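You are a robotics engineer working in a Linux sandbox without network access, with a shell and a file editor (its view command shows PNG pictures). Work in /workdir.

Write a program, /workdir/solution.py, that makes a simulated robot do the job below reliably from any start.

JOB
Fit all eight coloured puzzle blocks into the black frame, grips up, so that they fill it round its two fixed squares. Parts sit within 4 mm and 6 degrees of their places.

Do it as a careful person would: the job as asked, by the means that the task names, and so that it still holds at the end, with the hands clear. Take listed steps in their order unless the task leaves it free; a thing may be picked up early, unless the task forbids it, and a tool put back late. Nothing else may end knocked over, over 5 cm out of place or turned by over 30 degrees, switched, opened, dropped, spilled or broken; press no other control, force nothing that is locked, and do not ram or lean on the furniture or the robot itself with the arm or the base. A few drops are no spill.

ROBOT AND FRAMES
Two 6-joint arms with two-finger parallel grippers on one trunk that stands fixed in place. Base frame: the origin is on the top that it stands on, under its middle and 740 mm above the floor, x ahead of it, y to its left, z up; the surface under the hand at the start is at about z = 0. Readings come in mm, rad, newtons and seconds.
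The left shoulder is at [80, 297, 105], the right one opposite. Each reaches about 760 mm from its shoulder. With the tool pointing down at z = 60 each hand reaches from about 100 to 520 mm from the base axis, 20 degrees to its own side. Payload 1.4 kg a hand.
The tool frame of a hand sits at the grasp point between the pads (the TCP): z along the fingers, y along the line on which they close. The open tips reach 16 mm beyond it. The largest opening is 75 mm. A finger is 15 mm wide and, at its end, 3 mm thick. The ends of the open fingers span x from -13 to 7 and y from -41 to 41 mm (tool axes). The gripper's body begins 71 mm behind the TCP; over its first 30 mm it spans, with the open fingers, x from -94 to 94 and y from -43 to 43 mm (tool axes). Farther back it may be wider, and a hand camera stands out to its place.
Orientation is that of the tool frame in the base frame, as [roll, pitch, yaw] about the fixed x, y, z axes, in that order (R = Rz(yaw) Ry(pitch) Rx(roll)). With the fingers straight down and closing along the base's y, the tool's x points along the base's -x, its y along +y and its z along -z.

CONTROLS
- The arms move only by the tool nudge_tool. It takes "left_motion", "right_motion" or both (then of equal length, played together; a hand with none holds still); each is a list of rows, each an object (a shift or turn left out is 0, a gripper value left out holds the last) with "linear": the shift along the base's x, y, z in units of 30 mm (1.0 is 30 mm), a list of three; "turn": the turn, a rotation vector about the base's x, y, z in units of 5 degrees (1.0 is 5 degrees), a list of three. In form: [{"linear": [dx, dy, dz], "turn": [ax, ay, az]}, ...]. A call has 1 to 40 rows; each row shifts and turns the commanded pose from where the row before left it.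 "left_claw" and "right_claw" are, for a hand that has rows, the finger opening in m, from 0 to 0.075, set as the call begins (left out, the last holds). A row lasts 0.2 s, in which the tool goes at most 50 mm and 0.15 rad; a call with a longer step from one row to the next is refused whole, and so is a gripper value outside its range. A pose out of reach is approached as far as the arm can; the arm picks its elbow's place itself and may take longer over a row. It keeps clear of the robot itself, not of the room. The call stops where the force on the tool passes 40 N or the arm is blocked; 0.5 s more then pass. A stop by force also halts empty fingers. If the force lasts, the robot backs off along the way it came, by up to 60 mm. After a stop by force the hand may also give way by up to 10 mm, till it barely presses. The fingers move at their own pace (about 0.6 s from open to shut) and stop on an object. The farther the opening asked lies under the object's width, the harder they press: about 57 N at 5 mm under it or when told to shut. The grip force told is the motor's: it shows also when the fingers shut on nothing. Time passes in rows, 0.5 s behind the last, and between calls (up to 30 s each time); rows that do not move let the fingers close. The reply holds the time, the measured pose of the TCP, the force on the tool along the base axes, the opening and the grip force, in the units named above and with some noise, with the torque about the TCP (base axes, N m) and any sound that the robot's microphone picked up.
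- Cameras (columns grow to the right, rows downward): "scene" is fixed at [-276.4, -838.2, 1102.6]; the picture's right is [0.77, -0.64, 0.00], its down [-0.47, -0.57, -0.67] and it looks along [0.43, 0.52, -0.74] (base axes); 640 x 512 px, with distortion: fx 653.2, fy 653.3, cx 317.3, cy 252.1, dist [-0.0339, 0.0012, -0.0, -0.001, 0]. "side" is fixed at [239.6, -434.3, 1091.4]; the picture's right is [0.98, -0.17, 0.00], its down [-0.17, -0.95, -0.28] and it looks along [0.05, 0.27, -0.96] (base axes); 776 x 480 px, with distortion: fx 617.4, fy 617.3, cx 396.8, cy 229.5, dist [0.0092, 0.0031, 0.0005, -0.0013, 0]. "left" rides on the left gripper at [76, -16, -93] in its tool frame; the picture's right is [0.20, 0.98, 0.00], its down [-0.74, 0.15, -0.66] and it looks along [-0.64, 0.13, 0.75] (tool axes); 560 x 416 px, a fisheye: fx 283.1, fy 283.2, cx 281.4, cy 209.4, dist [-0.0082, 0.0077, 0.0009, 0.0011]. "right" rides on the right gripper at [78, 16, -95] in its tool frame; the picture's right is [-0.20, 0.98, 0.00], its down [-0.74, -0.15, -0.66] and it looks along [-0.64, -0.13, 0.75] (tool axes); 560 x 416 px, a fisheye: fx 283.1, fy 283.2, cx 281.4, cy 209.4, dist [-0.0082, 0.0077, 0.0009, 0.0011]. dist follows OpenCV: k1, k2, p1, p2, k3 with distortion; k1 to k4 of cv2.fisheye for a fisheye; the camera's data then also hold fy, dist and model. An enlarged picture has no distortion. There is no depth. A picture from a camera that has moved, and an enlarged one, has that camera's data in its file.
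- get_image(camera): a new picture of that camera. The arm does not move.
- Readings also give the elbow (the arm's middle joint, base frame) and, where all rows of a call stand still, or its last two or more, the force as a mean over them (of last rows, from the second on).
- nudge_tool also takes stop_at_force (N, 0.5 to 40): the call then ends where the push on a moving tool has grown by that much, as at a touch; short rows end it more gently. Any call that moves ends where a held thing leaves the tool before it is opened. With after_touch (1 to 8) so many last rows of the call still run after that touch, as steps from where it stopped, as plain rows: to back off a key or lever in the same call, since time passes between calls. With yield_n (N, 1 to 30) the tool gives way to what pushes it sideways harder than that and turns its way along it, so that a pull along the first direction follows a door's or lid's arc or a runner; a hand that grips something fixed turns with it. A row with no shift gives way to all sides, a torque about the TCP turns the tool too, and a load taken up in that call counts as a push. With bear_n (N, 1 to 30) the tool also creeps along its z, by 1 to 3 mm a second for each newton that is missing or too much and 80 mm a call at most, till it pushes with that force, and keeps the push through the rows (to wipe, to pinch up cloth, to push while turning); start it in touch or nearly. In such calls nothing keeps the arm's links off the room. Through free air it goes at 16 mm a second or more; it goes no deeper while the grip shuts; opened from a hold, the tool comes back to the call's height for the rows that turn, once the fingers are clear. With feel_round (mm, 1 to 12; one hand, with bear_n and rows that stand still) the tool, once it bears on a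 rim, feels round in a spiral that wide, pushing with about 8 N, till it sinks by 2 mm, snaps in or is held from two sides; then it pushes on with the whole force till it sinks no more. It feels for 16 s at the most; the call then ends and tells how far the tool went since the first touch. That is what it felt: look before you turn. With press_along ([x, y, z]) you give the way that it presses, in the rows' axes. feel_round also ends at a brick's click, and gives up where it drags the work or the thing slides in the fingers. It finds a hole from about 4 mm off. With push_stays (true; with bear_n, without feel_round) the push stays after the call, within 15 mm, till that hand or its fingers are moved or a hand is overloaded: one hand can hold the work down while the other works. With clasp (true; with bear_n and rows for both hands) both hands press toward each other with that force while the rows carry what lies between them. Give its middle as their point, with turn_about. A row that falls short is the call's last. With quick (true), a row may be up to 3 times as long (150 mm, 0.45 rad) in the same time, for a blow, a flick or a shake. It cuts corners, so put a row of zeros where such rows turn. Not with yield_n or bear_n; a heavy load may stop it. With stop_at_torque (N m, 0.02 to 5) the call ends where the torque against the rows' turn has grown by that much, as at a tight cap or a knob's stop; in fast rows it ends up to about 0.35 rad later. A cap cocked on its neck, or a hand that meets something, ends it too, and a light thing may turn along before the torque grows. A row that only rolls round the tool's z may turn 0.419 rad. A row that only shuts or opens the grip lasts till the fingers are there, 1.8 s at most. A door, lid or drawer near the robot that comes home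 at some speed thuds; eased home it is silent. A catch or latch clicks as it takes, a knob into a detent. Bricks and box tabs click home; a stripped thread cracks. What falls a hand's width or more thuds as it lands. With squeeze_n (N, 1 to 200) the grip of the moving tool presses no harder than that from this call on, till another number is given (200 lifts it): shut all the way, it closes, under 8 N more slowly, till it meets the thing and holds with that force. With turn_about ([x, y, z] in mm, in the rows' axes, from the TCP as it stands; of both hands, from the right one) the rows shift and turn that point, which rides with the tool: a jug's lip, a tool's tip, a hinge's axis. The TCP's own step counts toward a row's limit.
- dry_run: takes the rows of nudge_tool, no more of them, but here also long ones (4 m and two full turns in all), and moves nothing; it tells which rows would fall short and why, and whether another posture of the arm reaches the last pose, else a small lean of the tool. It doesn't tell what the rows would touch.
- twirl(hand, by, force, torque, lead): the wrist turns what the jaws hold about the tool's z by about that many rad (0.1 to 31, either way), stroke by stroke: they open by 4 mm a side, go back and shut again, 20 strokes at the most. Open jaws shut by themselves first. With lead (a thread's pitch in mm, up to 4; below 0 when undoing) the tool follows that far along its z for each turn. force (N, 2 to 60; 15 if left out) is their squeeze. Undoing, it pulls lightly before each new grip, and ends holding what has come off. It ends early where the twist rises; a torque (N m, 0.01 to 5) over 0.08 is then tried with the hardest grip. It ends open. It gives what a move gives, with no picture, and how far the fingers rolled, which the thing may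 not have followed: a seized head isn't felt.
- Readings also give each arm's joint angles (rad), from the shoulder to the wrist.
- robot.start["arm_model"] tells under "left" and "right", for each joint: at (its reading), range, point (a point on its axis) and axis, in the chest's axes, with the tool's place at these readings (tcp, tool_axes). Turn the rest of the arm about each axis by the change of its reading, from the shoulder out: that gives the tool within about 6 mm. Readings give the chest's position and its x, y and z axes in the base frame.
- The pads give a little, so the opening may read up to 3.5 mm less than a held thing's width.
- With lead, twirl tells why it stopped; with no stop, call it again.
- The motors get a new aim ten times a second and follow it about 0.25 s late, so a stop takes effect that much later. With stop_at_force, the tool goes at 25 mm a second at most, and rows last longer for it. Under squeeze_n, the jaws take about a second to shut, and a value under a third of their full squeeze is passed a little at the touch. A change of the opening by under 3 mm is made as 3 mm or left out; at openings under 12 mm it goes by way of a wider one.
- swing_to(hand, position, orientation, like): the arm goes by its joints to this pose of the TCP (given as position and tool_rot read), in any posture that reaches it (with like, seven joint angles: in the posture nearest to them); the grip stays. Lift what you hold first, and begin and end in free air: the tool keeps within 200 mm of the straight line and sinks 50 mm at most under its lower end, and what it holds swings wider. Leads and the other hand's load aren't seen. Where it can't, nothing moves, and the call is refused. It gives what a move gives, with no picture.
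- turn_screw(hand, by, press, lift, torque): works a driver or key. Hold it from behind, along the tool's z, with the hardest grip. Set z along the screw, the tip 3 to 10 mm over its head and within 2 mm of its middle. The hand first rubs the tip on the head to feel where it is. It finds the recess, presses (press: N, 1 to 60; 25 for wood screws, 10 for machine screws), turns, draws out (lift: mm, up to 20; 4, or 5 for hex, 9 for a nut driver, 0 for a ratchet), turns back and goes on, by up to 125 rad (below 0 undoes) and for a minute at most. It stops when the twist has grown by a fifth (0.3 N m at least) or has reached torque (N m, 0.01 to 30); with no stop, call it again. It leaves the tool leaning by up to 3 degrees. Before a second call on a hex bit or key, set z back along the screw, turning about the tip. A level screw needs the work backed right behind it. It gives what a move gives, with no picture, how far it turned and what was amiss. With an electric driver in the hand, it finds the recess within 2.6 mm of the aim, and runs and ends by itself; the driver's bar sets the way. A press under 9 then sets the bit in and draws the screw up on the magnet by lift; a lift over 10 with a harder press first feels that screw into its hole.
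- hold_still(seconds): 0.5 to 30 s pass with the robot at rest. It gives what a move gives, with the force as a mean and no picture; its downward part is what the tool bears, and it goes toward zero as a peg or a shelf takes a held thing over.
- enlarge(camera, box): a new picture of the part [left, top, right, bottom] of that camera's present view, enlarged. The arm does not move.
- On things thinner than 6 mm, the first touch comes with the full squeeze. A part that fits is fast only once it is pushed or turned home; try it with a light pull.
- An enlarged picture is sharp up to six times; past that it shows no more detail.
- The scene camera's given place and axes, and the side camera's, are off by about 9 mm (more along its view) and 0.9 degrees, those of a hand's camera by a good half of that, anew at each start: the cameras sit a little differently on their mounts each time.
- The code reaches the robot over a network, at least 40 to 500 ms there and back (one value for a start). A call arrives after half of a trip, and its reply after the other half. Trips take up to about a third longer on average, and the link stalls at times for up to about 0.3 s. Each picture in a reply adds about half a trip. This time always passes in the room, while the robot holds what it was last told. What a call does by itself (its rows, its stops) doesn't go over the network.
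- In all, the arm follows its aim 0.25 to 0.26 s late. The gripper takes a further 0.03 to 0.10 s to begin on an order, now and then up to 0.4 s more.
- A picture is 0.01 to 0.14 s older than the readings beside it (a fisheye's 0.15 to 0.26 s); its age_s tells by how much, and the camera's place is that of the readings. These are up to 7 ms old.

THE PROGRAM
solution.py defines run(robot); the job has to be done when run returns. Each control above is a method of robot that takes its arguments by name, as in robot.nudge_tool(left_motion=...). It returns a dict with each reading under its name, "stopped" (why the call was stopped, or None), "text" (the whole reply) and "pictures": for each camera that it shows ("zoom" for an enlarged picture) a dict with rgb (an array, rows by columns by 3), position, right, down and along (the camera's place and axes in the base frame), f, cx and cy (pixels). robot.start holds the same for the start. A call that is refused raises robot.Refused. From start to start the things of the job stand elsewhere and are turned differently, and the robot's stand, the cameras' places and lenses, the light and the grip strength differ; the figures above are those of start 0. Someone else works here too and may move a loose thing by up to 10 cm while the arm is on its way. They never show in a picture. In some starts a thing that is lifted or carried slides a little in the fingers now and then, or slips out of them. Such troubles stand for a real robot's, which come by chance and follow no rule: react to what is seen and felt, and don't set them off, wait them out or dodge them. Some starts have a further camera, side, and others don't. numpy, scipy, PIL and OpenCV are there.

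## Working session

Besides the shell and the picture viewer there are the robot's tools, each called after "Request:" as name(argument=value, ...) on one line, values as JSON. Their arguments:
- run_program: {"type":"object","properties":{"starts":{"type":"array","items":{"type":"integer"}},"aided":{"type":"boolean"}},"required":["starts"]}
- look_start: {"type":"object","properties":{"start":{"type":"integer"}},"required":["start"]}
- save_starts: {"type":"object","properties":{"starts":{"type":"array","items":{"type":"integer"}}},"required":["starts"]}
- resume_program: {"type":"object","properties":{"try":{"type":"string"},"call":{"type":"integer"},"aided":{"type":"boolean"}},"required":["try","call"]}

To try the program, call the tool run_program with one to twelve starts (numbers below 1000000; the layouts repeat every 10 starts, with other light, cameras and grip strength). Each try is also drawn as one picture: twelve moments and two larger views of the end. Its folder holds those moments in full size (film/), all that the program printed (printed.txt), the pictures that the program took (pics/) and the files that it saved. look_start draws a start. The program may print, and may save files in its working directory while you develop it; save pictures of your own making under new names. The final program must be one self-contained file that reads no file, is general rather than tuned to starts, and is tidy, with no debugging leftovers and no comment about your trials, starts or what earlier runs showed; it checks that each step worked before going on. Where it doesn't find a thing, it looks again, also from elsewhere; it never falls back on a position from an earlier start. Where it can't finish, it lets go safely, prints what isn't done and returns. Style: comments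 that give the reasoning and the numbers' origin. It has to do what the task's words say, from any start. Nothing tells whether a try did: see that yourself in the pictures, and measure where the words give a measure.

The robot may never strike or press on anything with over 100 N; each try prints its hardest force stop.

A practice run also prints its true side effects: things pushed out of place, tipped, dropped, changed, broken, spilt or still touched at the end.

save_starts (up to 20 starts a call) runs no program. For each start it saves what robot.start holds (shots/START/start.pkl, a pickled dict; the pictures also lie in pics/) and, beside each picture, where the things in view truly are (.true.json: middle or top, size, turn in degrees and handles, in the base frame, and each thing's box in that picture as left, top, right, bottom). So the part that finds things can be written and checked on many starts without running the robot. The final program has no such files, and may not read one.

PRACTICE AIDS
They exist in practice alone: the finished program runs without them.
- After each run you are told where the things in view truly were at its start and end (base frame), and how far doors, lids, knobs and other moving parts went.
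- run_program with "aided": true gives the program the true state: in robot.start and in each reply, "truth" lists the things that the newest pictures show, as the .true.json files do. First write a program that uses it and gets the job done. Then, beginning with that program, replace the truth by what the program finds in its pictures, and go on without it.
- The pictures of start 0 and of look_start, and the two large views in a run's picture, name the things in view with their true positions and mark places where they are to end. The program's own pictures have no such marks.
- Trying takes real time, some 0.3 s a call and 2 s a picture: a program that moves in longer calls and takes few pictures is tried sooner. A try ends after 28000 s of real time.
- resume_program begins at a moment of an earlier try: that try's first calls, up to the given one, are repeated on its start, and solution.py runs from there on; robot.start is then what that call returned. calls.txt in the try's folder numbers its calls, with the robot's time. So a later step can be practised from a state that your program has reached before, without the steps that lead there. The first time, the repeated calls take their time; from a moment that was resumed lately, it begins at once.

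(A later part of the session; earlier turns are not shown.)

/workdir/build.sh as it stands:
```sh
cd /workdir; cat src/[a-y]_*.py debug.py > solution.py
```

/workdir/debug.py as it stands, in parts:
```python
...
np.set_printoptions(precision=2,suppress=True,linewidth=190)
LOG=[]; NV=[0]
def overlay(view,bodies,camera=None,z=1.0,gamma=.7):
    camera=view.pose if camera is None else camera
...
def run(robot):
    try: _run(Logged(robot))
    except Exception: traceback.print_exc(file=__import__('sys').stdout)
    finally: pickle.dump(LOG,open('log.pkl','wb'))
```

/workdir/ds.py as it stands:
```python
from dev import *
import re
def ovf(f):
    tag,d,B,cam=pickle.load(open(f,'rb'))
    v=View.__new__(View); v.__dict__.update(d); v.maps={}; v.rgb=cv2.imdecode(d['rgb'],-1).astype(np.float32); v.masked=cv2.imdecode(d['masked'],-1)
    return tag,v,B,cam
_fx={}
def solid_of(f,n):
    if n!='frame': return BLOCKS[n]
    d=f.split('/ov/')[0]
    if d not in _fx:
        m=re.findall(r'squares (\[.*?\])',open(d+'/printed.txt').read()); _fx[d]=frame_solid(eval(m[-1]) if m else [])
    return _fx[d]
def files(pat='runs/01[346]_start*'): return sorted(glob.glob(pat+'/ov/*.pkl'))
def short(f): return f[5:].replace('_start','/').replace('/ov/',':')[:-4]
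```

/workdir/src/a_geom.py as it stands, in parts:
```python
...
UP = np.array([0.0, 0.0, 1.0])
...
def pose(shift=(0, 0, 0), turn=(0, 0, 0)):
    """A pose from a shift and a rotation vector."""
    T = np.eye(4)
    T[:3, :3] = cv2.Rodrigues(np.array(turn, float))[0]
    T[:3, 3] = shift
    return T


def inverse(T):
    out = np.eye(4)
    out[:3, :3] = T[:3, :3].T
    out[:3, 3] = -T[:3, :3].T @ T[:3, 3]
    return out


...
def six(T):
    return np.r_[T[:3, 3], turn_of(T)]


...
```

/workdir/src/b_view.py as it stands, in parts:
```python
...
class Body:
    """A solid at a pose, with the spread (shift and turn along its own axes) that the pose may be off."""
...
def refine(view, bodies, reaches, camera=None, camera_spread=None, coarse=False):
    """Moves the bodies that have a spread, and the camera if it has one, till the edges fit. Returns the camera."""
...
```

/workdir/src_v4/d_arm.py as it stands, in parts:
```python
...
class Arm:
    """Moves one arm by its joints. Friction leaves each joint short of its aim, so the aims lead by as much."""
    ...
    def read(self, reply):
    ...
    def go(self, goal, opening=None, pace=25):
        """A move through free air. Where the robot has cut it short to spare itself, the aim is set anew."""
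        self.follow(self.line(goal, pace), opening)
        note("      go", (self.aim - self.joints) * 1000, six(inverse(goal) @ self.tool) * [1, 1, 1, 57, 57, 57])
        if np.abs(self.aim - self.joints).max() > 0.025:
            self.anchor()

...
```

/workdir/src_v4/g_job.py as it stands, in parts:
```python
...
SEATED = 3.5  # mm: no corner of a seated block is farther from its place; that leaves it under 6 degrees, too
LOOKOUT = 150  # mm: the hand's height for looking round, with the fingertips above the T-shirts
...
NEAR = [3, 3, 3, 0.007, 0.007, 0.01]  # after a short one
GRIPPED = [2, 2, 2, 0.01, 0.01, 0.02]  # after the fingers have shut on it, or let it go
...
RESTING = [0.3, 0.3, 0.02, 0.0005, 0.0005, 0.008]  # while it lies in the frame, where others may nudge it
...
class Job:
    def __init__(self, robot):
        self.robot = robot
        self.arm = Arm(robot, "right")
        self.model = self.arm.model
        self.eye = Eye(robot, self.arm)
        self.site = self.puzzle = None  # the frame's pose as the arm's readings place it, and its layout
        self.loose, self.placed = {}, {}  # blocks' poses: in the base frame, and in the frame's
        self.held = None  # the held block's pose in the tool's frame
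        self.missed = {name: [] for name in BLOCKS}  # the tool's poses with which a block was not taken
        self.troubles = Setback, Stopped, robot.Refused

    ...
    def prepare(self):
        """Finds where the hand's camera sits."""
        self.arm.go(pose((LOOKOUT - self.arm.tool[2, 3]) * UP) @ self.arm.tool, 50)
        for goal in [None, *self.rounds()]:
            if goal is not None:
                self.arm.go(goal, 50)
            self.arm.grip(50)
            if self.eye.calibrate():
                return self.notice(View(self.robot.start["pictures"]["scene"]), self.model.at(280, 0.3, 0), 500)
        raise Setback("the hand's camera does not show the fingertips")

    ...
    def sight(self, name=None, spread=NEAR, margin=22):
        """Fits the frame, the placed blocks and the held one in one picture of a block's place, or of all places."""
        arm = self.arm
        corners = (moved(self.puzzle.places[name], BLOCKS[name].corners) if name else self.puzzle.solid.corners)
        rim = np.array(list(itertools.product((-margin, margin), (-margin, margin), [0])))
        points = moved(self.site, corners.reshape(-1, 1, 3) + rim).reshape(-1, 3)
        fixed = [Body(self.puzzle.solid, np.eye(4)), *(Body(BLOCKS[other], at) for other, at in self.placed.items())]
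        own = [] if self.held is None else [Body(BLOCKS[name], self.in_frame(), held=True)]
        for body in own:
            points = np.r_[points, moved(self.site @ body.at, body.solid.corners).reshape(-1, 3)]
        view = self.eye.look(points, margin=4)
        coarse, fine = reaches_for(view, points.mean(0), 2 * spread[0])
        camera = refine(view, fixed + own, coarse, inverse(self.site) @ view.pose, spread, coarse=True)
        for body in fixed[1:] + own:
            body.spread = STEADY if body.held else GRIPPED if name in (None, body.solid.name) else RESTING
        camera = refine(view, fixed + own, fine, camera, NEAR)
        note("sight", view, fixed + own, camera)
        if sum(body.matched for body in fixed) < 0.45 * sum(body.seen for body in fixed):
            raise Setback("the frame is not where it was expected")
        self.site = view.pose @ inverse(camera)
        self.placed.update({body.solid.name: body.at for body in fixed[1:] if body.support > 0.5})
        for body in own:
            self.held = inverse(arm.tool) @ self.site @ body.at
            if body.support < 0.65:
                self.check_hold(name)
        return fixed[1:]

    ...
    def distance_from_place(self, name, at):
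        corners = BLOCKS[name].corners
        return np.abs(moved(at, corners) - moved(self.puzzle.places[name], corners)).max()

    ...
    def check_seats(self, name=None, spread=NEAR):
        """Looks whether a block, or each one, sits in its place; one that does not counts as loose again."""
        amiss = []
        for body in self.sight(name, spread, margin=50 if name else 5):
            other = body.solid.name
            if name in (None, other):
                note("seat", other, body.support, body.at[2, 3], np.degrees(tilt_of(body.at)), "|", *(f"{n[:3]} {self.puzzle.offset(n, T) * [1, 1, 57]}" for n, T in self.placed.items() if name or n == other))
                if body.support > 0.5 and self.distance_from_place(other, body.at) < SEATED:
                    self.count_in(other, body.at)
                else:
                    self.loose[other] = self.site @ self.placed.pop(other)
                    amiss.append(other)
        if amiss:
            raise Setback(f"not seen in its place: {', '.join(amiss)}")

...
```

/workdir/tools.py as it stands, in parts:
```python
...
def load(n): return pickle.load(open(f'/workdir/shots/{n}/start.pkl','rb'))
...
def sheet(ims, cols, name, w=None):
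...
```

```bash
cd /workdir && python3 -c "
from ds import *
ims=[]
for k in (134,140):
    f=f'runs/016_start9/ov/{k:03d}.pkl'
    tag,v,B,cam=ovf(f); print(tag,[(b[0],b[4],b[5], (six(inverse(b[2])@b[1])*[1,1,1,57,57,57]).round(1)) for b in B])
    ims.append(overlay(v,[Body(solid_of(f,n),at) for n,at,*_ in B],cam,1.6))
sheet(ims,2,'view/a.png')
"
```

```text
sight [('frame', 364, 340, array([ 0., -0.,  0.,  0.,  0., -0.])), ('teal', 89, 86, array([-0.3,  0.4, -0.7,  0.1, -0.1,  0.2])), ('orange', 50, 49, array([ 0.4, -0.1, -0.2, -0. , -0.1, -0. ])), ('red', 87, 43, array([-0.2, -2.8, -0.4, -0.1, -0.1, -0.4])), ('purple', 126, 67, array([ 1.9, -1.3,  1.4, -0.1, -0.1,  1.1])), ('white', 89, 85, array([ 0.2,  0.1, -0.1,  0.1, -0. , -0. ])), ('green', 81, 78, array([-0.2, -0.1, -0.3, -0.2, -0.1,  0.2])), ('yellow', 56, 51, array([-0.2,  0. , -0.2,  0. , -0. , -0. ])), ('blue', 72, 71, array([-0.4, -0.5, -0.6,  0. , -0. ,  0. ]))]
sight [('frame', 356, 330, array([-0.,  0.,  0.,  0.,  0., -0.])), ('teal', 85, 82, array([-0.1,  0.1, -0.4,  0.1, -0. ,  0.1])), ('orange', 59, 58, array([-0. , -0.1, -0.1, -0. , -0.1, -0. ])), ('purple', 101, 50, array([-1.9,  1.5, -0.6, -0.1,  0.1, -0.1])), ('white', 72, 67, array([ 0. ,  0.1, -0.2,  0.2,  0. , -0. ])), ('green', 83, 80, array([-0.3,  0. , -0.5, -0.2, -0. ,  0. ])), ('yellow', 56, 55, array([-0.1,  0. , -0.3,  0.1,  0. , -0.1])), ('blue', 72, 70, array([-0.3, -0.4, -0.8,  0. ,  0. , -0. ])), ('red', 75, 26, array([ 0. , -2.9, -0.4, -0. ,  0. , -0.1]))]
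```

View /workdir/view/a.png

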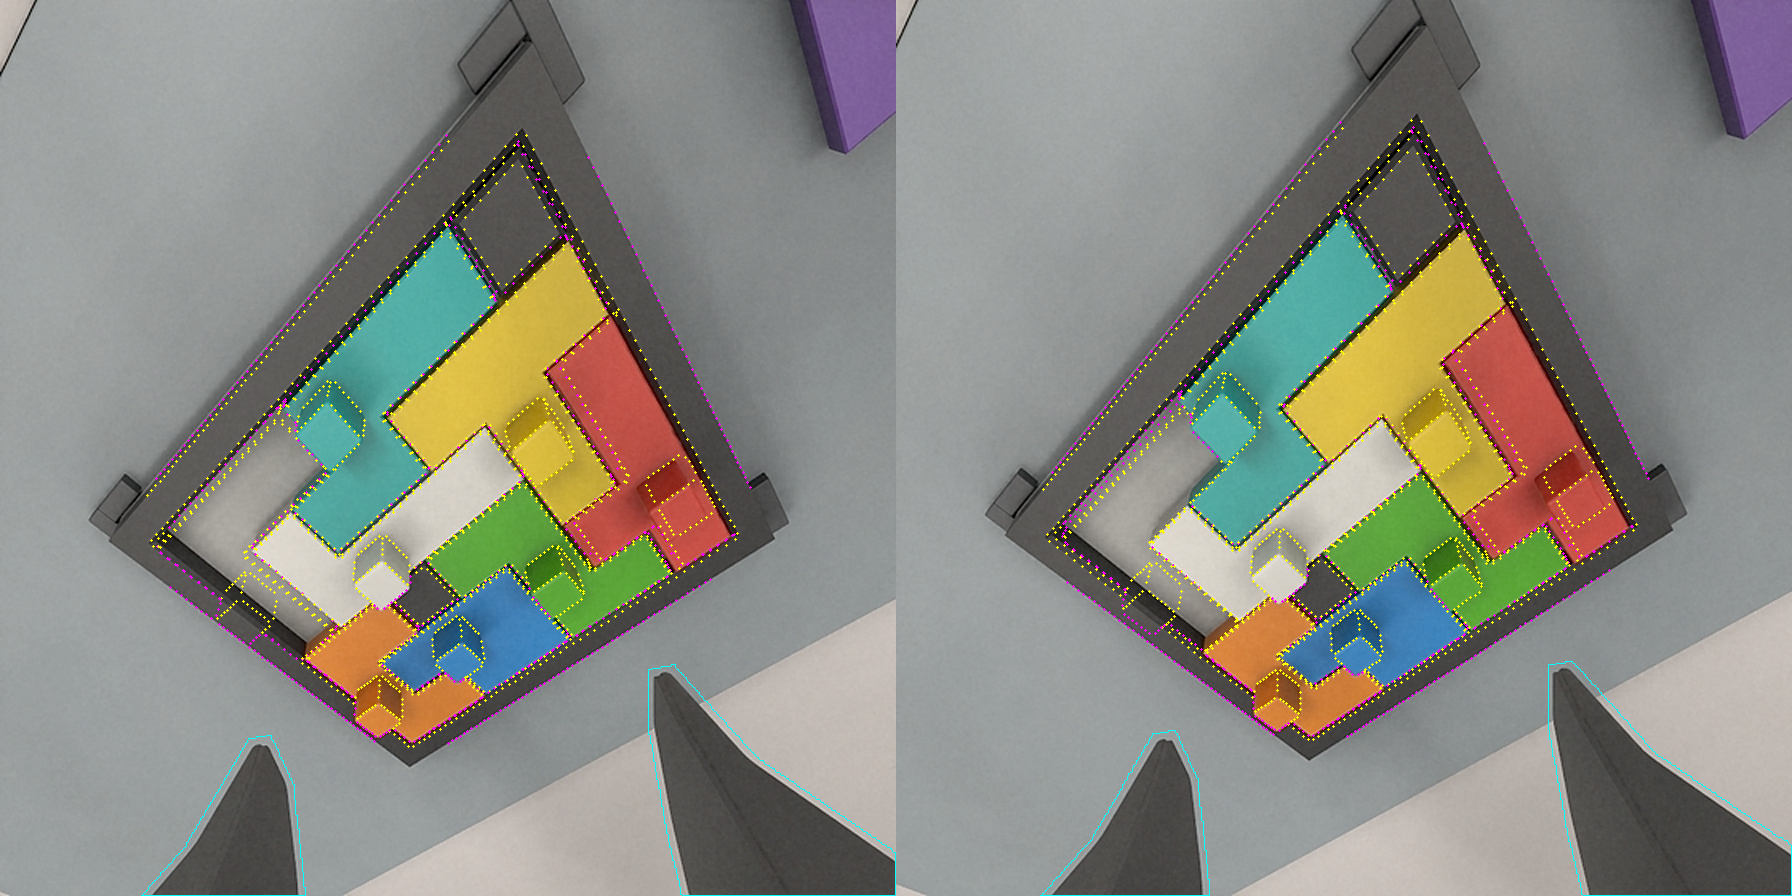

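```bash
cd /workdir && ls runs/016_start9 && python3 - <<'E'
p='src/g_job.py'; s=open(p).read()
s=s.replace('''        camera = refine(view, fixed + own, fine, camera, NEAR)
''','''        camera = refine(view, fixed + own, fine, camera, NEAR)
        # Given that much freedom, a block can be drawn to its neighbours' edges; it is tried again where it lay.
        strays = [body for body in fixed if body.spread is GRIPPED and body.support < 0.7]
        for body in strays:
            body.at, body.spread = body.expected, RESTING
        if strays:
            camera = refine(view, fixed + own, fine[1:], camera, NEAR)
''')
s=s.replace("for body in fixed[1:] if body.support > 0.5})","for body in fixed[1:] if body.support > 0.6})")
s=s.replace("if body.support > 0.5 and self.distance_from_place(other, body.at) < SEATED:","if body.support > 0.6 and self.distance_from_place(other, body.at) < SEATED:")
s=s.replace('''        self.arm = Arm(robot, "right")
''','''        self.arm, self.idle = Arm(robot, "right"), Arm(robot, "left")
''')
s=s.replace('''        """Finds where the hand's camera sits."""
''','''        """Lifts both hands clear of what lies on the table, and finds where the hand's camera sits."""
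        if self.idle.tool[2, 3] < LOOKOUT:
            self.idle.go(pose((LOOKOUT + 20 - self.idle.tool[2, 3]) * UP) @ self.idle.tool, pace=8)
''')
open(p,'w').write(s)
p='debug.py'; s=open(p).read()
s=s.replace('''LOG=[]; NV=[0]
''','''LOG=[]; NV=[0]; NOTES=[]
import builtins
def print(*a,**k):
    NOTES.append(' '.join(map(str,a))+f'')
    if str(a[0]).startswith(('Setback','Not done','All eight','STOPPED','SOUND','TEXT','ANCHOR')): builtins.print(' '.join(map(str,a))[:200],f'#{len(LOG)} [{NV[0]}]')
''')
s=s.replace("finally: pickle.dump(LOG,open('log.pkl','wb'))","finally: pickle.dump(LOG,open('log.pkl','wb')); open('notes.txt','w').write('\\n'.join(NOTES))")
open(p,'w').write(s)
p='ds.py'; s=open(p).read()
s=s.replace("open(d+'/printed.txt').read()","open(d+('/notes.txt' if os.path.exists(d+'/notes.txt') else '/printed.txt')).read()")
open(p,'w').write(s)
E
sh build.sh && python3 -c "import solution" && python3 -c "
from tools import *
for n in range(10):
    s=load(n); print(n,s['left_position'],s['left_tool_rot'],s['right_position'])"
```

```text
calls.txt
film
film.png
log.pkl
ov
pics
printed.txt
solution.py
0 [301.9, 242.6, 177.9] [-3.0, 0.485, -3.114] [397.6, -293.7, 124.1]
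1 [299.1, 243.3, 128.0] [-3.131, -0.01, 3.133] [398.9, -294.6, 121.0]
2 [299.7, 241.8, 114.3] [-3.128, -0.007, 3.134] [165.5, -535.8, 121.3]
3 [397.8, 294.1, 112.7] [-3.131, -0.009, -3.135] [398.7, -293.6, 121.3]
4 [299.2, 242.1, 119.6] [-3.128, -0.009, 3.137] [399.0, -294.6, 122.1]
5 [302.0, 243.1, 178.2] [-3.004, 0.487, -3.117] [157.2, -538.1, 124.5]
6 [299.7, 242.7, 123.7] [-3.131, -0.009, 3.131] [398.0, -293.8, 121.8]
7 [300.0, 242.7, 134.9] [-3.133, -0.008, 3.133] [397.9, -294.1, 121.3]
8 [302.3, 242.6, 178.5] [-3.001, 0.489, -3.115] [397.9, -293.1, 123.9]
9 [298.9, 242.6, 125.2] [-3.129, -0.012, 3.133] [398.7, -293.5, 121.8]
```

Request:
run_program(starts=[5,9,28,2,11,12,13,17], aided=true)

```text
start 5: the program ran to its end; ended at 849 s after 445 calls; force stops 0; side effects: none; picture: runs/017_start5/film.png
truly, at the start (base frame, mm): puzzle block middle [193.0, -18.0, 22.0], turned 66.0 degrees; puzzle block middle [484.0, -158.0, 22.0], turned -9.0 degrees; puzzle block middle [537.0, -400.0, 22.0], turned -137.0 degrees; puzzle block middle [72.0, -140.0, 21.0], turned -94.0 degrees; puzzle block middle [563.0, -236.0, 22.0], turned -65.0 degrees; puzzle block middle [557.0, -488.0, 22.0], turned -1.0 degrees; puzzle block middle [208.0, -247.0, 22.0], turned -69.0 degrees; puzzle block middle [626.0, -320.0, 22.0], turned 109.0 degrees; orange t-shirt middle [307.0, 210.0, 35.0], its own corners (two of the hem, then the upper outer ends) [[247.0, 164.0, 2.0], [295.0, 227.0, 2.0], [392.0, 148.0, 1.0], [209.0, 229.0, 1.0]], the middle of its top edge [412.0, 229.0, 2.0], 17% lying open; puzzle frame middle [378.0, -237.0, 16.0], turned -45.0 degrees; puzzle board middle [378.0, -237.0, 7.0], turned -45.0 degrees
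truly, at the end (base frame, mm): puzzle block middle [357.0, -187.0, 27.0], turned -45.0 degrees; puzzle block middle [385.0, -201.0, 27.0], turned 135.0 degrees; puzzle block middle [420.0, -221.0, 27.0], turned -45.0 degrees; puzzle block middle [435.0, -252.0, 27.0], turned -45.0 degrees; puzzle block middle [343.0, -216.0, 27.0], turned -44.0 degrees; puzzle block middle [371.0, -259.0, 27.0], turned -45.0 degrees; puzzle block middle [385.0, -287.0, 27.0], turned -45.0 degrees; puzzle block middle [344.0, -258.0, 27.0], turned -45.0 degrees; puzzle frame middle [379.0, -237.0, 16.0], turned -45.0 degrees; puzzle board middle [378.0, -237.0, 7.0], turned -45.0 degrees; orange t-shirt middle [307.0, 210.0, 35.0], its own corners (two of the hem, then the upper outer ends) [[247.0, 164.0, 2.0], [295.0, 227.0, 2.0], [392.0, 148.0, 1.0], [209.0, 229.0, 1.0]], the middle of its top edge [412.0, 229.0, 2.0], 17% lying open
All eight blocks are in the frame. #445 [104]

start 9: the program ran to its end; ended at 865 s after 497 calls; force stops 0; side effects: none; picture: runs/017_start9/film.png
truly, at the start (base frame, mm): puzzle block middle [207.0, -59.0, 22.0], turned 69.0 degrees; puzzle block middle [381.0, 12.0, 22.0], turned 123.0 degrees; puzzle block middle [639.0, -301.0, 22.0], turned -88.0 degrees; puzzle block middle [156.0, 35.0, 19.0], turned 49.0 degrees; puzzle block middle [537.0, -260.0, 22.0], turned 149.0 degrees; puzzle block middle [571.0, -363.0, 22.0], turned -138.0 degrees; puzzle block middle [276.0, 59.0, 22.0], turned -55.0 degrees; puzzle block middle [343.0, -279.0, 22.0], turned -50.0 degrees; orange t-shirt middle [342.0, 246.0, 34.0], its own corners (two of the hem, then the upper outer ends) [[283.0, 199.0, 2.0], [330.0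, 263.0, 2.0], [427.0, 183.0, 1.0], [244.0, 264.0, 1.0]], the middle of its top edge [449.0, 266.0, 2.0], 18% lying open; puzzle frame middle [414.0, -202.0, 16.0], turned -45.0 degrees; puzzle board middle [414.0, -202.0, 7.0], turned -45.0 degrees
truly, at the end (base frame, mm): puzzle block middle [393.0, -151.0, 27.0], turned -45.0 degrees; puzzle block middle [421.0, -166.0, 27.0], turned -45.0 degrees; puzzle block middle [457.0, -189.0, 27.0], turned -44.0 degrees; puzzle block middle [471.0, -216.0, 27.0], turned -45.0 degrees; puzzle block middle [379.0, -180.0, 27.0], turned -45.0 degrees; puzzle block middle [408.0, -223.0, 27.0], turned -45.0 degrees; puzzle block middle [422.0, -251.0, 27.0], turned -45.0 degrees; puzzle block middle [379.0, -223.0, 27.0], turned -44.0 degrees; puzzle frame middle [414.0, -202.0, 16.0], turned -45.0 degrees; orange t-shirt middle [342.0, 246.0, 34.0], its own corners (two of the hem, then the upper outer ends) [[283.0, 199.0, 2.0], [330.0, 263.0, 2.0], [427.0, 183.0, 1.0], [244.0, 264.0, 1.0]], the middle of its top edge [449.0, 266.0, 2.0], 18% lying open; puzzle board middle [414.0, -202.0, 7.0], turned -45.0 degrees
TEXT 1 ["left joints allow a turn about the tool's z of: [2.269, -1.92]"] #1 [0]
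All eight blocks are in the frame. #497 [110]

start 28: the program ran to its end; ended at 927 s after 466 calls; force stops 0; side effects: none; picture: runs/017_start28/film.png
truly, at the start (base frame, mm): puzzle block middle [156.0, 32.0, 22.0], turned -57.0 degrees; puzzle block middle [344.0, -22.0, 22.0], turned -122.0 degrees; puzzle block middle [255.0, -315.0, 22.0], turned 69.0 degrees; puzzle block middle [125.0, -73.0, 22.0], turned -149.0 degrees; puzzle block middle [474.0, -136.0, 22.0], turned 10.0 degrees; puzzle block middle [549.0, -417.0, 22.0], turned 81.0 degrees; puzzle block middle [197.0, -180.0, 22.0], turned 100.0 degrees; puzzle block middle [355.0, -400.0, 22.0], turned 136.0 degrees; puzzle frame middle [378.0, -237.0, 16.0], turned -45.0 degrees; puzzle board middle [378.0, -237.0, 7.0], turned -45.0 degrees; orange t-shirt middle [307.0, 210.0, 35.0], its own corners (two of the hem, then the upper outer ends) [[247.0, 164.0, 2.0], [295.0, 227.0, 2.0], [392.0, 148.0, 1.0], [209.0, 229.0, 1.0]], the middle of its top edge [412.0, 229.0, 2.0], 17% lying open; green t-shirt middle [828.0, -309.0, 38.0], its own corners (two of the hem, then the upper outer ends) [[884.0, -333.0, 2.0], [820.0, -321.0, 1.0], [771.0, -227.0, 1.0], [852.0, -259.0, 1.0]], the middle of its top edge [812.0, -285.0, 64.0], 16% lying open
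truly, at the end (base frame, mm): puzzle block middle [358.0, -186.0, 27.0], turned -45.0 degrees; puzzle block middle [387.0, -201.0, 27.0], turned -45.0 degrees; puzzle block middle [422.0, -222.0, 27.0], turned -45.0 degrees; puzzle block middle [436.0, -250.0, 27.0], turned -45.0 degrees; puzzle block middle [344.0, -215.0, 27.0], turned -47.0 degrees; puzzle block middle [371.0, -259.0, 27.0], turned -46.0 degrees; puzzle block middle [386.0, -287.0, 27.0], turned -45.0 degrees; puzzle block middle [344.0, -259.0, 27.0], turned -45.0 degrees; puzzle frame middle [379.0, -237.0, 16.0], turned -45.0 degrees; puzzle board middle [378.0, -237.0, 7.0], turned -45.0 degrees; orange t-shirt middle [307.0, 210.0, 35.0], its own corners (two of the hem, then the upper outer ends) [[247.0, 164.0, 2.0], [295.0, 227.0, 2.0], [392.0, 148.0, 1.0], [209.0, 229.0, 1.0]], the middle of its top edge [412.0, 229.0, 2.0], 17% lying open
Setback with the red block: the fingers do not get to its grip #254 [58]
All eight blocks are in the frame. #466 [106]

start 2: the program ran to its end; ended at 1063 s after 487 calls; force stops 0; side effects: none; picture: runs/017_start2/film.png
truly, at the start (base frame, mm): puzzle block middle [187.0, 63.0, 20.0], turned -89.0 degrees; puzzle block middle [463.0, -63.0, 22.0], turned -57.0 degrees; puzzle block middle [617.0, -471.0, 22.0], turned -171.0 degrees; puzzle block middle [231.0, -24.0, 22.0], turned 53.0 degrees; puzzle block middle [606.0, -305.0, 22.0], turned -129.0 degrees; puzzle block middle [553.0, -382.0, 22.0], turned -167.0 degrees; puzzle block middle [175.0, -94.0, 22.0], turned -39.0 degrees; puzzle block middle [369.0, -367.0, 20.0], turned -50.0 degrees; orange t-shirt middle [342.0, 246.0, 34.0], its own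 corners (two of the hem, then the upper outer ends) [[283.0, 199.0, 2.0], [330.0, 263.0, 2.0], [427.0, 183.0, 1.0], [244.0, 264.0, 1.0]], the middle of its top edge [449.0, 266.0, 2.0], 18% lying open; puzzle frame middle [414.0, -202.0, 16.0], turned -45.0 degrees; puzzle board middle [414.0, -202.0, 7.0], turned -45.0 degrees
truly, at the end (base frame, mm): puzzle block middle [393.0, -151.0, 27.0], turned -45.0 degrees; puzzle block middle [421.0, -166.0, 27.0], turned 135.0 degrees; puzzle block middle [457.0, -187.0, 27.0], turned -45.0 degrees; puzzle block middle [471.0, -215.0, 27.0], turned -46.0 degrees; puzzle block middle [378.0, -179.0, 27.0], turned -45.0 degrees; puzzle block middle [408.0, -223.0, 27.0], turned -45.0 degrees; puzzle block middle [421.0, -252.0, 27.0], turned -45.0 degrees; puzzle block middle [378.0, -222.0, 27.0], turned -45.0 degrees; puzzle frame middle [414.0, -201.0, 16.0], turned -45.0 degrees; orange t-shirt middle [342.0, 246.0, 34.0], its own corners (two of the hem, then the upper outer ends) [[283.0, 199.0, 2.0], [330.0, 263.0, 2.0], [427.0, 183.0, 1.0], [244.0, 264.0, 1.0]], the middle of its top edge [449.0, 266.0, 2.0], 18% lying open; puzzle board middle [414.0, -202.0, 7.0], turned -45.0 degrees
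TEXT 1 ["left joints allow a turn about the tool's z of: [2.443, -1.92]"] #1 [0]
Setback with the red block: it is no longer where it was #154 [38]
All eight blocks are in the frame. #487 [111]

start 11: the program ran to its end; ended at 928 s after 489 calls; force stops 0; side effects: none; picture: runs/017_start11/film.png
truly, at the start (base frame, mm): puzzle block middle [285.0, 23.0, 22.0], turned -8.0 degrees; puzzle block middle [500.0, -103.0, 22.0], turned -103.0 degrees; puzzle block middle [389.0, -353.0, 22.0], turned 138.0 degrees; puzzle block middle [193.0, -50.0, 22.0], turned 106.0 degrees; puzzle block middle [600.0, -222.0, 22.0], turned 113.0 degrees; puzzle block middle [515.0, -422.0, 22.0], turned 135.0 degrees; puzzle block middle [222.0, -224.0, 20.0], turned 135.0 degrees; puzzle block middle [677.0, -408.0, 22.0], turned 52.0 degrees; orange t-shirt middle [342.0, 246.0, 35.0], its own corners (two of the hem, then the upper outer ends) [[283.0, 199.0, 2.0], [330.0, 263.0, 2.0], [427.0, 183.0, 1.0], [244.0, 264.0, 1.0]], the middle of its top edge [449.0, 266.0, 2.0], 18% lying open; puzzle frame middle [414.0, -202.0, 16.0], turned -45.0 degrees; puzzle board middle [414.0, -202.0, 7.0], turned -45.0 degrees
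truly, at the end (base frame, mm): puzzle block middle [393.0, -151.0, 27.0], turned -45.0 degrees; puzzle block middle [421.0, -165.0, 27.0], turned -44.0 degrees; puzzle block middle [456.0, -186.0, 27.0], turned -45.0 degrees; puzzle block middle [471.0, -215.0, 27.0], turned -45.0 degrees; puzzle block middle [380.0, -179.0, 27.0], turned -45.0 degrees; puzzle block middle [408.0, -222.0, 27.0], turned -45.0 degrees; puzzle block middle [421.0, -251.0, 27.0], turned -44.0 degrees; puzzle block middle [380.0, -222.0, 27.0], turned -45.0 degrees; puzzle frame middle [414.0, -201.0, 16.0], turned -45.0 degrees; orange t-shirt middle [342.0, 246.0, 35.0], its own corners (two of the hem, then the upper outer ends) [[283.0, 199.0, 2.0], [330.0, 263.0, 2.0], [427.0, 183.0, 1.0], [244.0, 264.0, 1.0]], the middle of its top edge [449.0, 266.0, 2.0], 18% lying open; puzzle board middle [414.0, -202.0, 7.0], turned -45.0 degrees
TEXT 1 ["left joints allow a turn about the tool's z of: [2.269, -1.92]"] #1 [0]
STOPPED 31 stopped in row 11 (right hand): the held thing left the tool; the commanded pose is now the measured one #31 [6]
Setback with the purple block: stopped in row 11 (right hand): the held thing left the tool; the commanded pose is now the measured one #31 [6]
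All eight blocks are in the frame. #489 [111]

start 12: the program ran to its end; ended at 855 s after 442 calls; force stops 0; side effects: none; picture: runs/017_start12/film.png
truly, at the start (base frame, mm): puzzle block middle [187.0, 63.0, 20.0], turned -89.0 degrees; puzzle block middle [463.0, -63.0, 22.0], turned -57.0 degrees; puzzle block middle [617.0, -471.0, 22.0], turned -171.0 degrees; puzzle block middle [231.0, -24.0, 22.0], turned 53.0 degrees; puzzle block middle [606.0, -305.0, 22.0], turned -129.0 degrees; puzzle block middle [553.0, -382.0, 22.0], turned -167.0 degrees; puzzle block middle [175.0, -94.0, 22.0], turned -39.0 degrees; puzzle block middle [369.0, -367.0, 20.0], turned -50.0 degrees; orange t-shirt middle [342.0, 246.0, 34.0], its own corners (two of the hem, then the upper outer ends) [[283.0, 199.0, 2.0], [330.0, 263.0, 2.0], [427.0, 183.0, 1.0], [244.0, 264.0, 1.0]], the middle of its top edge [449.0, 266.0, 2.0], 18% lying open; puzzle frame middle [414.0, -202.0, 16.0], turned -45.0 degrees; puzzle board middle [414.0, -202.0, 7.0], turned -45.0 degrees
truly, at the end (base frame, mm): puzzle block middle [393.0, -151.0, 27.0], turned -45.0 degrees; puzzle block middle [421.0, -166.0, 27.0], turned 135.0 degrees; puzzle block middle [456.0, -186.0, 27.0], turned -45.0 degrees; puzzle block middle [471.0, -215.0, 27.0], turned -45.0 degrees; puzzle block middle [379.0, -179.0, 27.0], turned -45.0 degrees; puzzle block middle [408.0, -223.0, 27.0], turned -46.0 degrees; puzzle block middle [421.0, -251.0, 27.0], turned -45.0 degrees; puzzle block middle [379.0, -223.0, 27.0], turned -45.0 degrees; puzzle frame middle [414.0, -201.0, 16.0], turned -45.0 degrees; orange t-shirt middle [342.0, 246.0, 34.0], its own corners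 (two of the hem, then the upper outer ends) [[283.0, 199.0, 2.0], [330.0, 263.0, 2.0], [427.0, 183.0, 1.0], [244.0, 264.0, 1.0]], the middle of its top edge [449.0, 266.0, 2.0], 18% lying open; puzzle board middle [414.0, -202.0, 7.0], turned -45.0 degrees
TEXT 1 ["left joints allow a turn about the tool's z of: [2.443, -1.92]"] #1 [0]
Setback with the purple block: it is no longer where it was #17 [5]
All eight blocks are in the frame. #442 [106]

start 13: the program ran to its end; ended at 770 s after 415 calls; force stops 0; side effects: none; picture: runs/017_start13/film.png
truly, at the start (base frame, mm): puzzle block middle [361.0, 164.0, 20.0], turned -172.0 degrees; puzzle block middle [401.0, -45.0, 22.0], turned 95.0 degrees; puzzle block middle [258.0, -390.0, 22.0], turned 167.0 degrees; puzzle block middle [290.0, 140.0, 22.0], turned 101.0 degrees; puzzle block middle [291.0, -51.0, 22.0], turned 171.0 degrees; puzzle block middle [291.0, -489.0, 22.0], turned -120.0 degrees; puzzle block middle [156.0, -177.0, 22.0], turned -22.0 degrees; puzzle block middle [405.0, -493.0, 22.0], turned 69.0 degrees; puzzle frame middle [300.0, -185.0, 16.0], turned -90.0 degrees; puzzle board middle [300.0, -185.0, 7.0], turned -90.0 degrees; orange t-shirt middle [566.0, 181.0, 35.0], its own corners (two of the hem, then the upper outer ends) [[491.0, 191.0, 2.0], [569.0, 202.0, 2.0], [582.0, 77.0, 1.0], [510.0, 264.0, 1.0]], the middle of its top edge [653.0, 121.0, 2.0], 17% lying open; green t-shirt middle [567.0, -554.0, 38.0], its own corners (two of the hem, then the upper outer ends) [[589.0, -611.0, 2.0], [553.0, -556.0, 1.0], [585.0, -456.0, 1.0], [620.0, -536.0, 1.0]], the middle of its top edge [572.0, -526.0, 64.0], 16% lying open
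truly, at the end (base frame, mm): puzzle block middle [321.0, -135.0, 27.0], turned -90.0 degrees; puzzle block middle [331.0, -164.0, 27.0], turned -90.0 degrees; puzzle block middle [341.0, -204.0, 27.0], turned -90.0 degrees; puzzle block middle [331.0, -235.0, 27.0], turned -90.0 degrees; puzzle block middle [290.0, -144.0, 27.0], turned -90.0 degrees; puzzle block middle [281.0, -194.0, 27.0], turned -90.0 degrees; puzzle block middle [271.0, -224.0, 27.0], turned -90.0 degrees; puzzle block middle [261.0, -174.0, 27.0], turned -89.0 degrees; puzzle frame middle [301.0, -185.0, 16.0], turned -90.0 degrees; puzzle board middle [300.0, -185.0, 7.0], turned -90.0 degrees; orange t-shirt middle [566.0, 181.0, 35.0], its own corners (two of the hem, then the upper outer ends) [[491.0, 191.0, 2.0], [569.0, 202.0, 2.0], [582.0, 77.0, 1.0], [510.0, 264.0, 1.0]], the middle of its top edge [653.0, 121.0, 2.0], 17% lying open
TEXT 1 ["left joints allow a turn about the tool's z of: [2.094, -2.094]"] #1 [0]
All eight blocks are in the frame. #415 [100]

start 17: the program ran to its end; ended at 955 s after 468 calls; force stops 0; side effects: none; picture: runs/017_start17/film.png
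truly, at the start (base frame, mm): puzzle block middle [204.0, 107.0, 18.0], turned 65.0 degrees; puzzle block middle [330.0, -42.0, 22.0], turned 154.0 degrees; puzzle block middle [512.0, -378.0, 22.0], turned 83.0 degrees; puzzle block middle [223.0, 4.0, 22.0], turned -58.0 degrees; puzzle block middle [576.0, -247.0, 22.0], turned 40.0 degrees; puzzle block middle [300.0, -280.0, 22.0], turned 89.0 degrees; puzzle block middle [224.0, -155.0, 22.0], turned 133.0 degrees; puzzle block middle [666.0, -290.0, 22.0], turned 170.0 degrees; orange t-shirt middle [342.0, 246.0, 35.0], its own corners (two of the hem, then the upper outer ends) [[283.0, 199.0, 2.0], [330.0, 263.0, 2.0], [427.0, 183.0, 1.0], [244.0, 264.0, 1.0]], the middle of its top edge [449.0, 266.0, 2.0], 17% lying open; puzzle frame middle [414.0, -202.0, 16.0], turned -45.0 degrees; puzzle board middle [414.0, -202.0, 7.0], turned -45.0 degrees
truly, at the end (base frame, mm): puzzle block middle [393.0, -151.0, 27.0], turned -45.0 degrees; puzzle block middle [421.0, -165.0, 27.0], turned -45.0 degrees; puzzle block middle [456.0, -186.0, 27.0], turned -45.0 degrees; puzzle block middle [470.0, -215.0, 27.0], turned -45.0 degrees; puzzle block middle [379.0, -179.0, 27.0], turned -45.0 degrees; puzzle block middle [407.0, -222.0, 27.0], turned -45.0 degrees; puzzle block middle [421.0, -251.0, 27.0], turned -45.0 degrees; puzzle block middle [379.0, -222.0, 27.0], turned -45.0 degrees; puzzle frame middle [414.0, -201.0, 16.0], turned -45.0 degrees; orange t-shirt middle [342.0, 246.0, 35.0], its own corners (two of the hem, then the upper outer ends) [[283.0, 199.0, 2.0], [330.0, 263.0, 2.0], [427.0, 183.0, 1.0], [244.0, 264.0, 1.0]], the middle of its top edge [449.0, 266.0, 2.0], 17% lying open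; puzzle board middle [414.0, -202.0, 7.0], turned -45.0 degrees
TEXT 1 ["left joints allow a turn about the tool's z of: [2.269, -1.92]"] #1 [0]
Setback with the green block: it is no longer where it was #164 [42]
All eight blocks are in the frame. #468 [112]
```

```bash
cd /workdir; for d in runs/017_start2 runs/017_start12 runs/017_start17 runs/017_start11 runs/017_start28; do echo == $d; python3 - $d <<'E'
import sys,re
L=open(sys.argv[1]+'/notes.txt').read().splitlines()
for i,l in enumerate(L):
    if l.startswith('Setback'):
        n=l.split()[3]
        prev=[x for x in L[:i] if x.startswith('BLOCK '+n)][-1:]; nxt=[x for x in L[i:] if x.startswith('BLOCK '+n)][:1]
        print(*prev,l[:100],*nxt,sep='\n')
E
done; grep -n -B22 -A3 "Setback" runs/017_start28/notes.txt | cut -c1-170
```

```text
== runs/017_start2
BLOCK red [196.17  74.33   8.89   0.13  -0.15  -3.08] True 0.00 [1.18 0.66 1.29 1.25 1.69 1.13] #152
Setback with the red block: it is no longer where it was
BLOCK red [167.82 141.49   3.78   0.04  -0.     2.7 ] True 0.00 [1.23 0.74 1.19 1.22 1.54 1.67] #163
== runs/017_start12
BLOCK purple [ 186.73 -105.96    9.76   -0.      0.02   -0.65] True 0.00 [ 0.8  -0.08  2.25  0.98  1.56  1.45] #15
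Setback with the purple block: it is no longer where it was
BLOCK purple [ 230.56 -133.93    8.09   -0.      0.03   -0.67] True 0.00 [ 0.58 -0.01  2.19  0.98  1.55  1.25] #26
== runs/017_start17
BLOCK green [325.78 -44.12   6.99   0.03   0.03   1.1 ] True 0.00 [ 0.86  0.39  1.7   1.07  1.53 -1.81] #159
Setback with the green block: it is no longer where it was
BLOCK green [321.84   5.9    7.99   0.03   0.04   1.09] True 0.00 [ 0.95  0.53  1.48  1.14  1.53 -1.71] #173
== runs/017_start11
BLOCK purple [ 209.15 -197.16    4.06   -0.06   -0.31    2.4 ] True 0.00 [ 0.78 -0.63  2.64  0.89  1.51 -1.63] #15
Setback with the purple block: stopped in row 11 (right hand): the held thing left the tool; the com
BLOCK purple [ 203.24 -195.2     2.73   -0.09   -0.25    2.27] True 0.00 [ 0.89 -0.57  2.62  0.88  1.59 -1.39] #40
== runs/017_start28
BLOCK red [155.8   59.1   11.31   0.22  -0.63  -2.5 ] True 18.00 [1.51 0.73 1.23 1.37 2.14 0.91] #243
Setback with the red block: the fingers do not get to its grip
BLOCK red [154.6   59.46  11.13   0.22  -0.6   -2.5 ] True 12.00 [ 1.49  0.77  1.17  1.4   1.76 -0.65] #264
282-   [53] sight fra 0.94/374 pur 0.95/102 blu 0.84/19 ora 1.00/2 tea 0.85/91
283-floor teal [-0.92 -1.53  0.06] z 0.58 tilt 0.29 target [-0.23  0.2  -0.09] 0.60 #237
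284-      go [  3.49  -1.84 -13.74   4.24   1.18   1.73] [ 3.09  0.95  3.53 -0.39  0.52  0.1 ] #239
285-   [54] sight fra 0.93/405 pur 0.98/114 blu 0.94/47 ora 1.00/4 tea 0.98/125
286-seat teal 0.98 0.05 0.11 | pur [-0.81  0.79 -0.02] blu [ 0.17 -0.66 -0.05] ora [-0.06 -0.5  -0.4 ] tea [-1.06 -1.45 -0.32] #240
287-      go [ 2.79  0.01 -9.79 -2.73  4.94 -3.98] [ 3.07  0.03  1.9  -0.25  0.71  0.39] #241
288-   [55] inspect 0.89 red 0.89/185
289-   [56] close red 0.91/245
290-BLOCK red [155.8   59.1   11.31   0.22  -0.63  -2.5 ] True 18.00 [1.51 0.73 1.23 1.37 2.14 0.91] #243
291-      go [ 4.4  -4.77  3.32 -3.19 11.38 -1.13] [ 0.95  0.46  1.27 -0.12  0.75  0.13] #244
292-   [57] close red 0.81/178
293-take 35 [4.67 0.45 0.74 1.51 0.08 0.41] #245
294-      go [ 0.83 10.43 10.53  2.57 -9.62  0.4 ] [-5.78 -0.71 -4.71 -0.56 -1.11  0.72] #247
295-   [58] close red 0.85/157
296-take 7 [6.38 0.42 6.41 0.6  1.28 0.59] #248
297-      inch [ 0.   42.94  0.   17.16 -5.52  4.48] [ 4.4  17.77 12.8  15.87  9.6  11.6 ] #248
298-      inch [ 0.   25.31  0.   16.87 -6.78  7.19] [ 4.4  11.11 12.8  21.03 11.07 17.37] #249
299-      inch [ 0.   23.76  0.   17.44 -7.75  8.11] [ 4.4  22.39 12.8  30.73 13.13 23.86] #250
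300-      inch [  0.    21.77   0.    23.95 -11.34  18.06] [ 4.4  33.99 12.8  31.84 19.07 26.5 ] #251
301-      inch [ 0.   15.07  0.   27.95 -6.78 23.83] [ 4.4  34.22 12.8  31.84 22.88 26.5 ] #252
302-      inch [ 0.    9.76  0.   25.29 -9.52 19.39] [ 4.4  34.22 12.8  31.84 19.73 26.5 ] #253
303-at grip [-6.45  2.41 -1.95 -0.68 -0.85 -0.69] #254
304:Setback with the red block: the fingers do not get to its grip
305-      go [ 3.04  5.77 -2.09 42.24  3.46 26.79] [-6.6   5.39 -0.03 -1.73 -1.25  0.02] #256
306-      go [-5.92 -2.79 -5.66 -2.1  -5.83 -1.46] [ 1.98  0.92  1.89  0.28  0.6  -0.25] #259
307-   [59] inspect 0.79 fra 0.85/327
```

```bash
cd /workdir && grep -n "BLOCK\|Setback" runs/017_start28/notes.txt | cut -c1-150; python3 -c "
import cv2,numpy as np
fs=['runs/017_start28/ov/%03d.jpg'%k for k in (55,56,57,58)]
ims=[cv2.resize(cv2.imread(f),(560,416)) for f in fs]
a=cv2.imread('shots/8/pics/000_scene.png'); b=cv2.imread('runs/017_start28/film/'+sorted(__import__('os').listdir('runs/017_start28/film'))[6])
ims+=[cv2.resize(a,(560,416)),cv2.resize(b,(560,416))]
cv2.imwrite('view/a.png',np.vstack([np.hstack(ims[:3]),np.hstack(ims[3:])]))
"
```

```text
10:BLOCK purple [ 194.38 -145.99    4.01   -0.01   -0.03    1.71] True 0.00 [ 1.   -0.1   2.29  0.93  1.58 -0.71] #14
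69:BLOCK blue [ 270.74 -316.07    7.66    0.31    0.04   -1.95] True 0.00 [-0.06 -0.34  2.45  0.84  1.39 -1.21] #60
124:BLOCK orange [107.27 -58.67   9.59   0.04   0.02  -1.05] False 0.00 [1.25 0.03 2.14 0.93 1.56 0.73] #104
166:BLOCK orange [134.08 -81.94   9.81   0.04   0.01  -0.29] True 0.00 [ 1.04 -0.11  2.28  0.94  1.55  1.33] #143
224:BLOCK teal [ 360.48 -392.83    7.74   -0.01   -0.03   -0.79] True 0.00 [-0.42  0.12  2.05  0.94  1.57  1.94] #188
290:BLOCK red [155.8   59.1   11.31   0.22  -0.63  -2.5 ] True 18.00 [1.51 0.73 1.23 1.37 2.14 0.91] #243
304:Setback with the red block: the fingers do not get to its grip
312:BLOCK red [154.6   59.46  11.13   0.22  -0.6   -2.5 ] True 12.00 [ 1.49  0.77  1.17  1.4   1.76 -0.65] #264
364:BLOCK green [344.13  -5.94  12.64  -0.    -0.05   2.55] True 0.00 [0.69 0.57 1.43 1.11 1.55 1.28] #306
408:BLOCK yellow [ 479.18 -126.82   13.33    0.02   -0.02    0.15] True 0.00 [ 0.48  0.78  1.07  1.26  1.56 -1.24] #342
485:BLOCK white [ 545.95 -412.32   11.91   -0.02   -0.02    1.39] True 0.00 [-0.14  0.99  0.69  1.43  1.57 -1.53] #404
```

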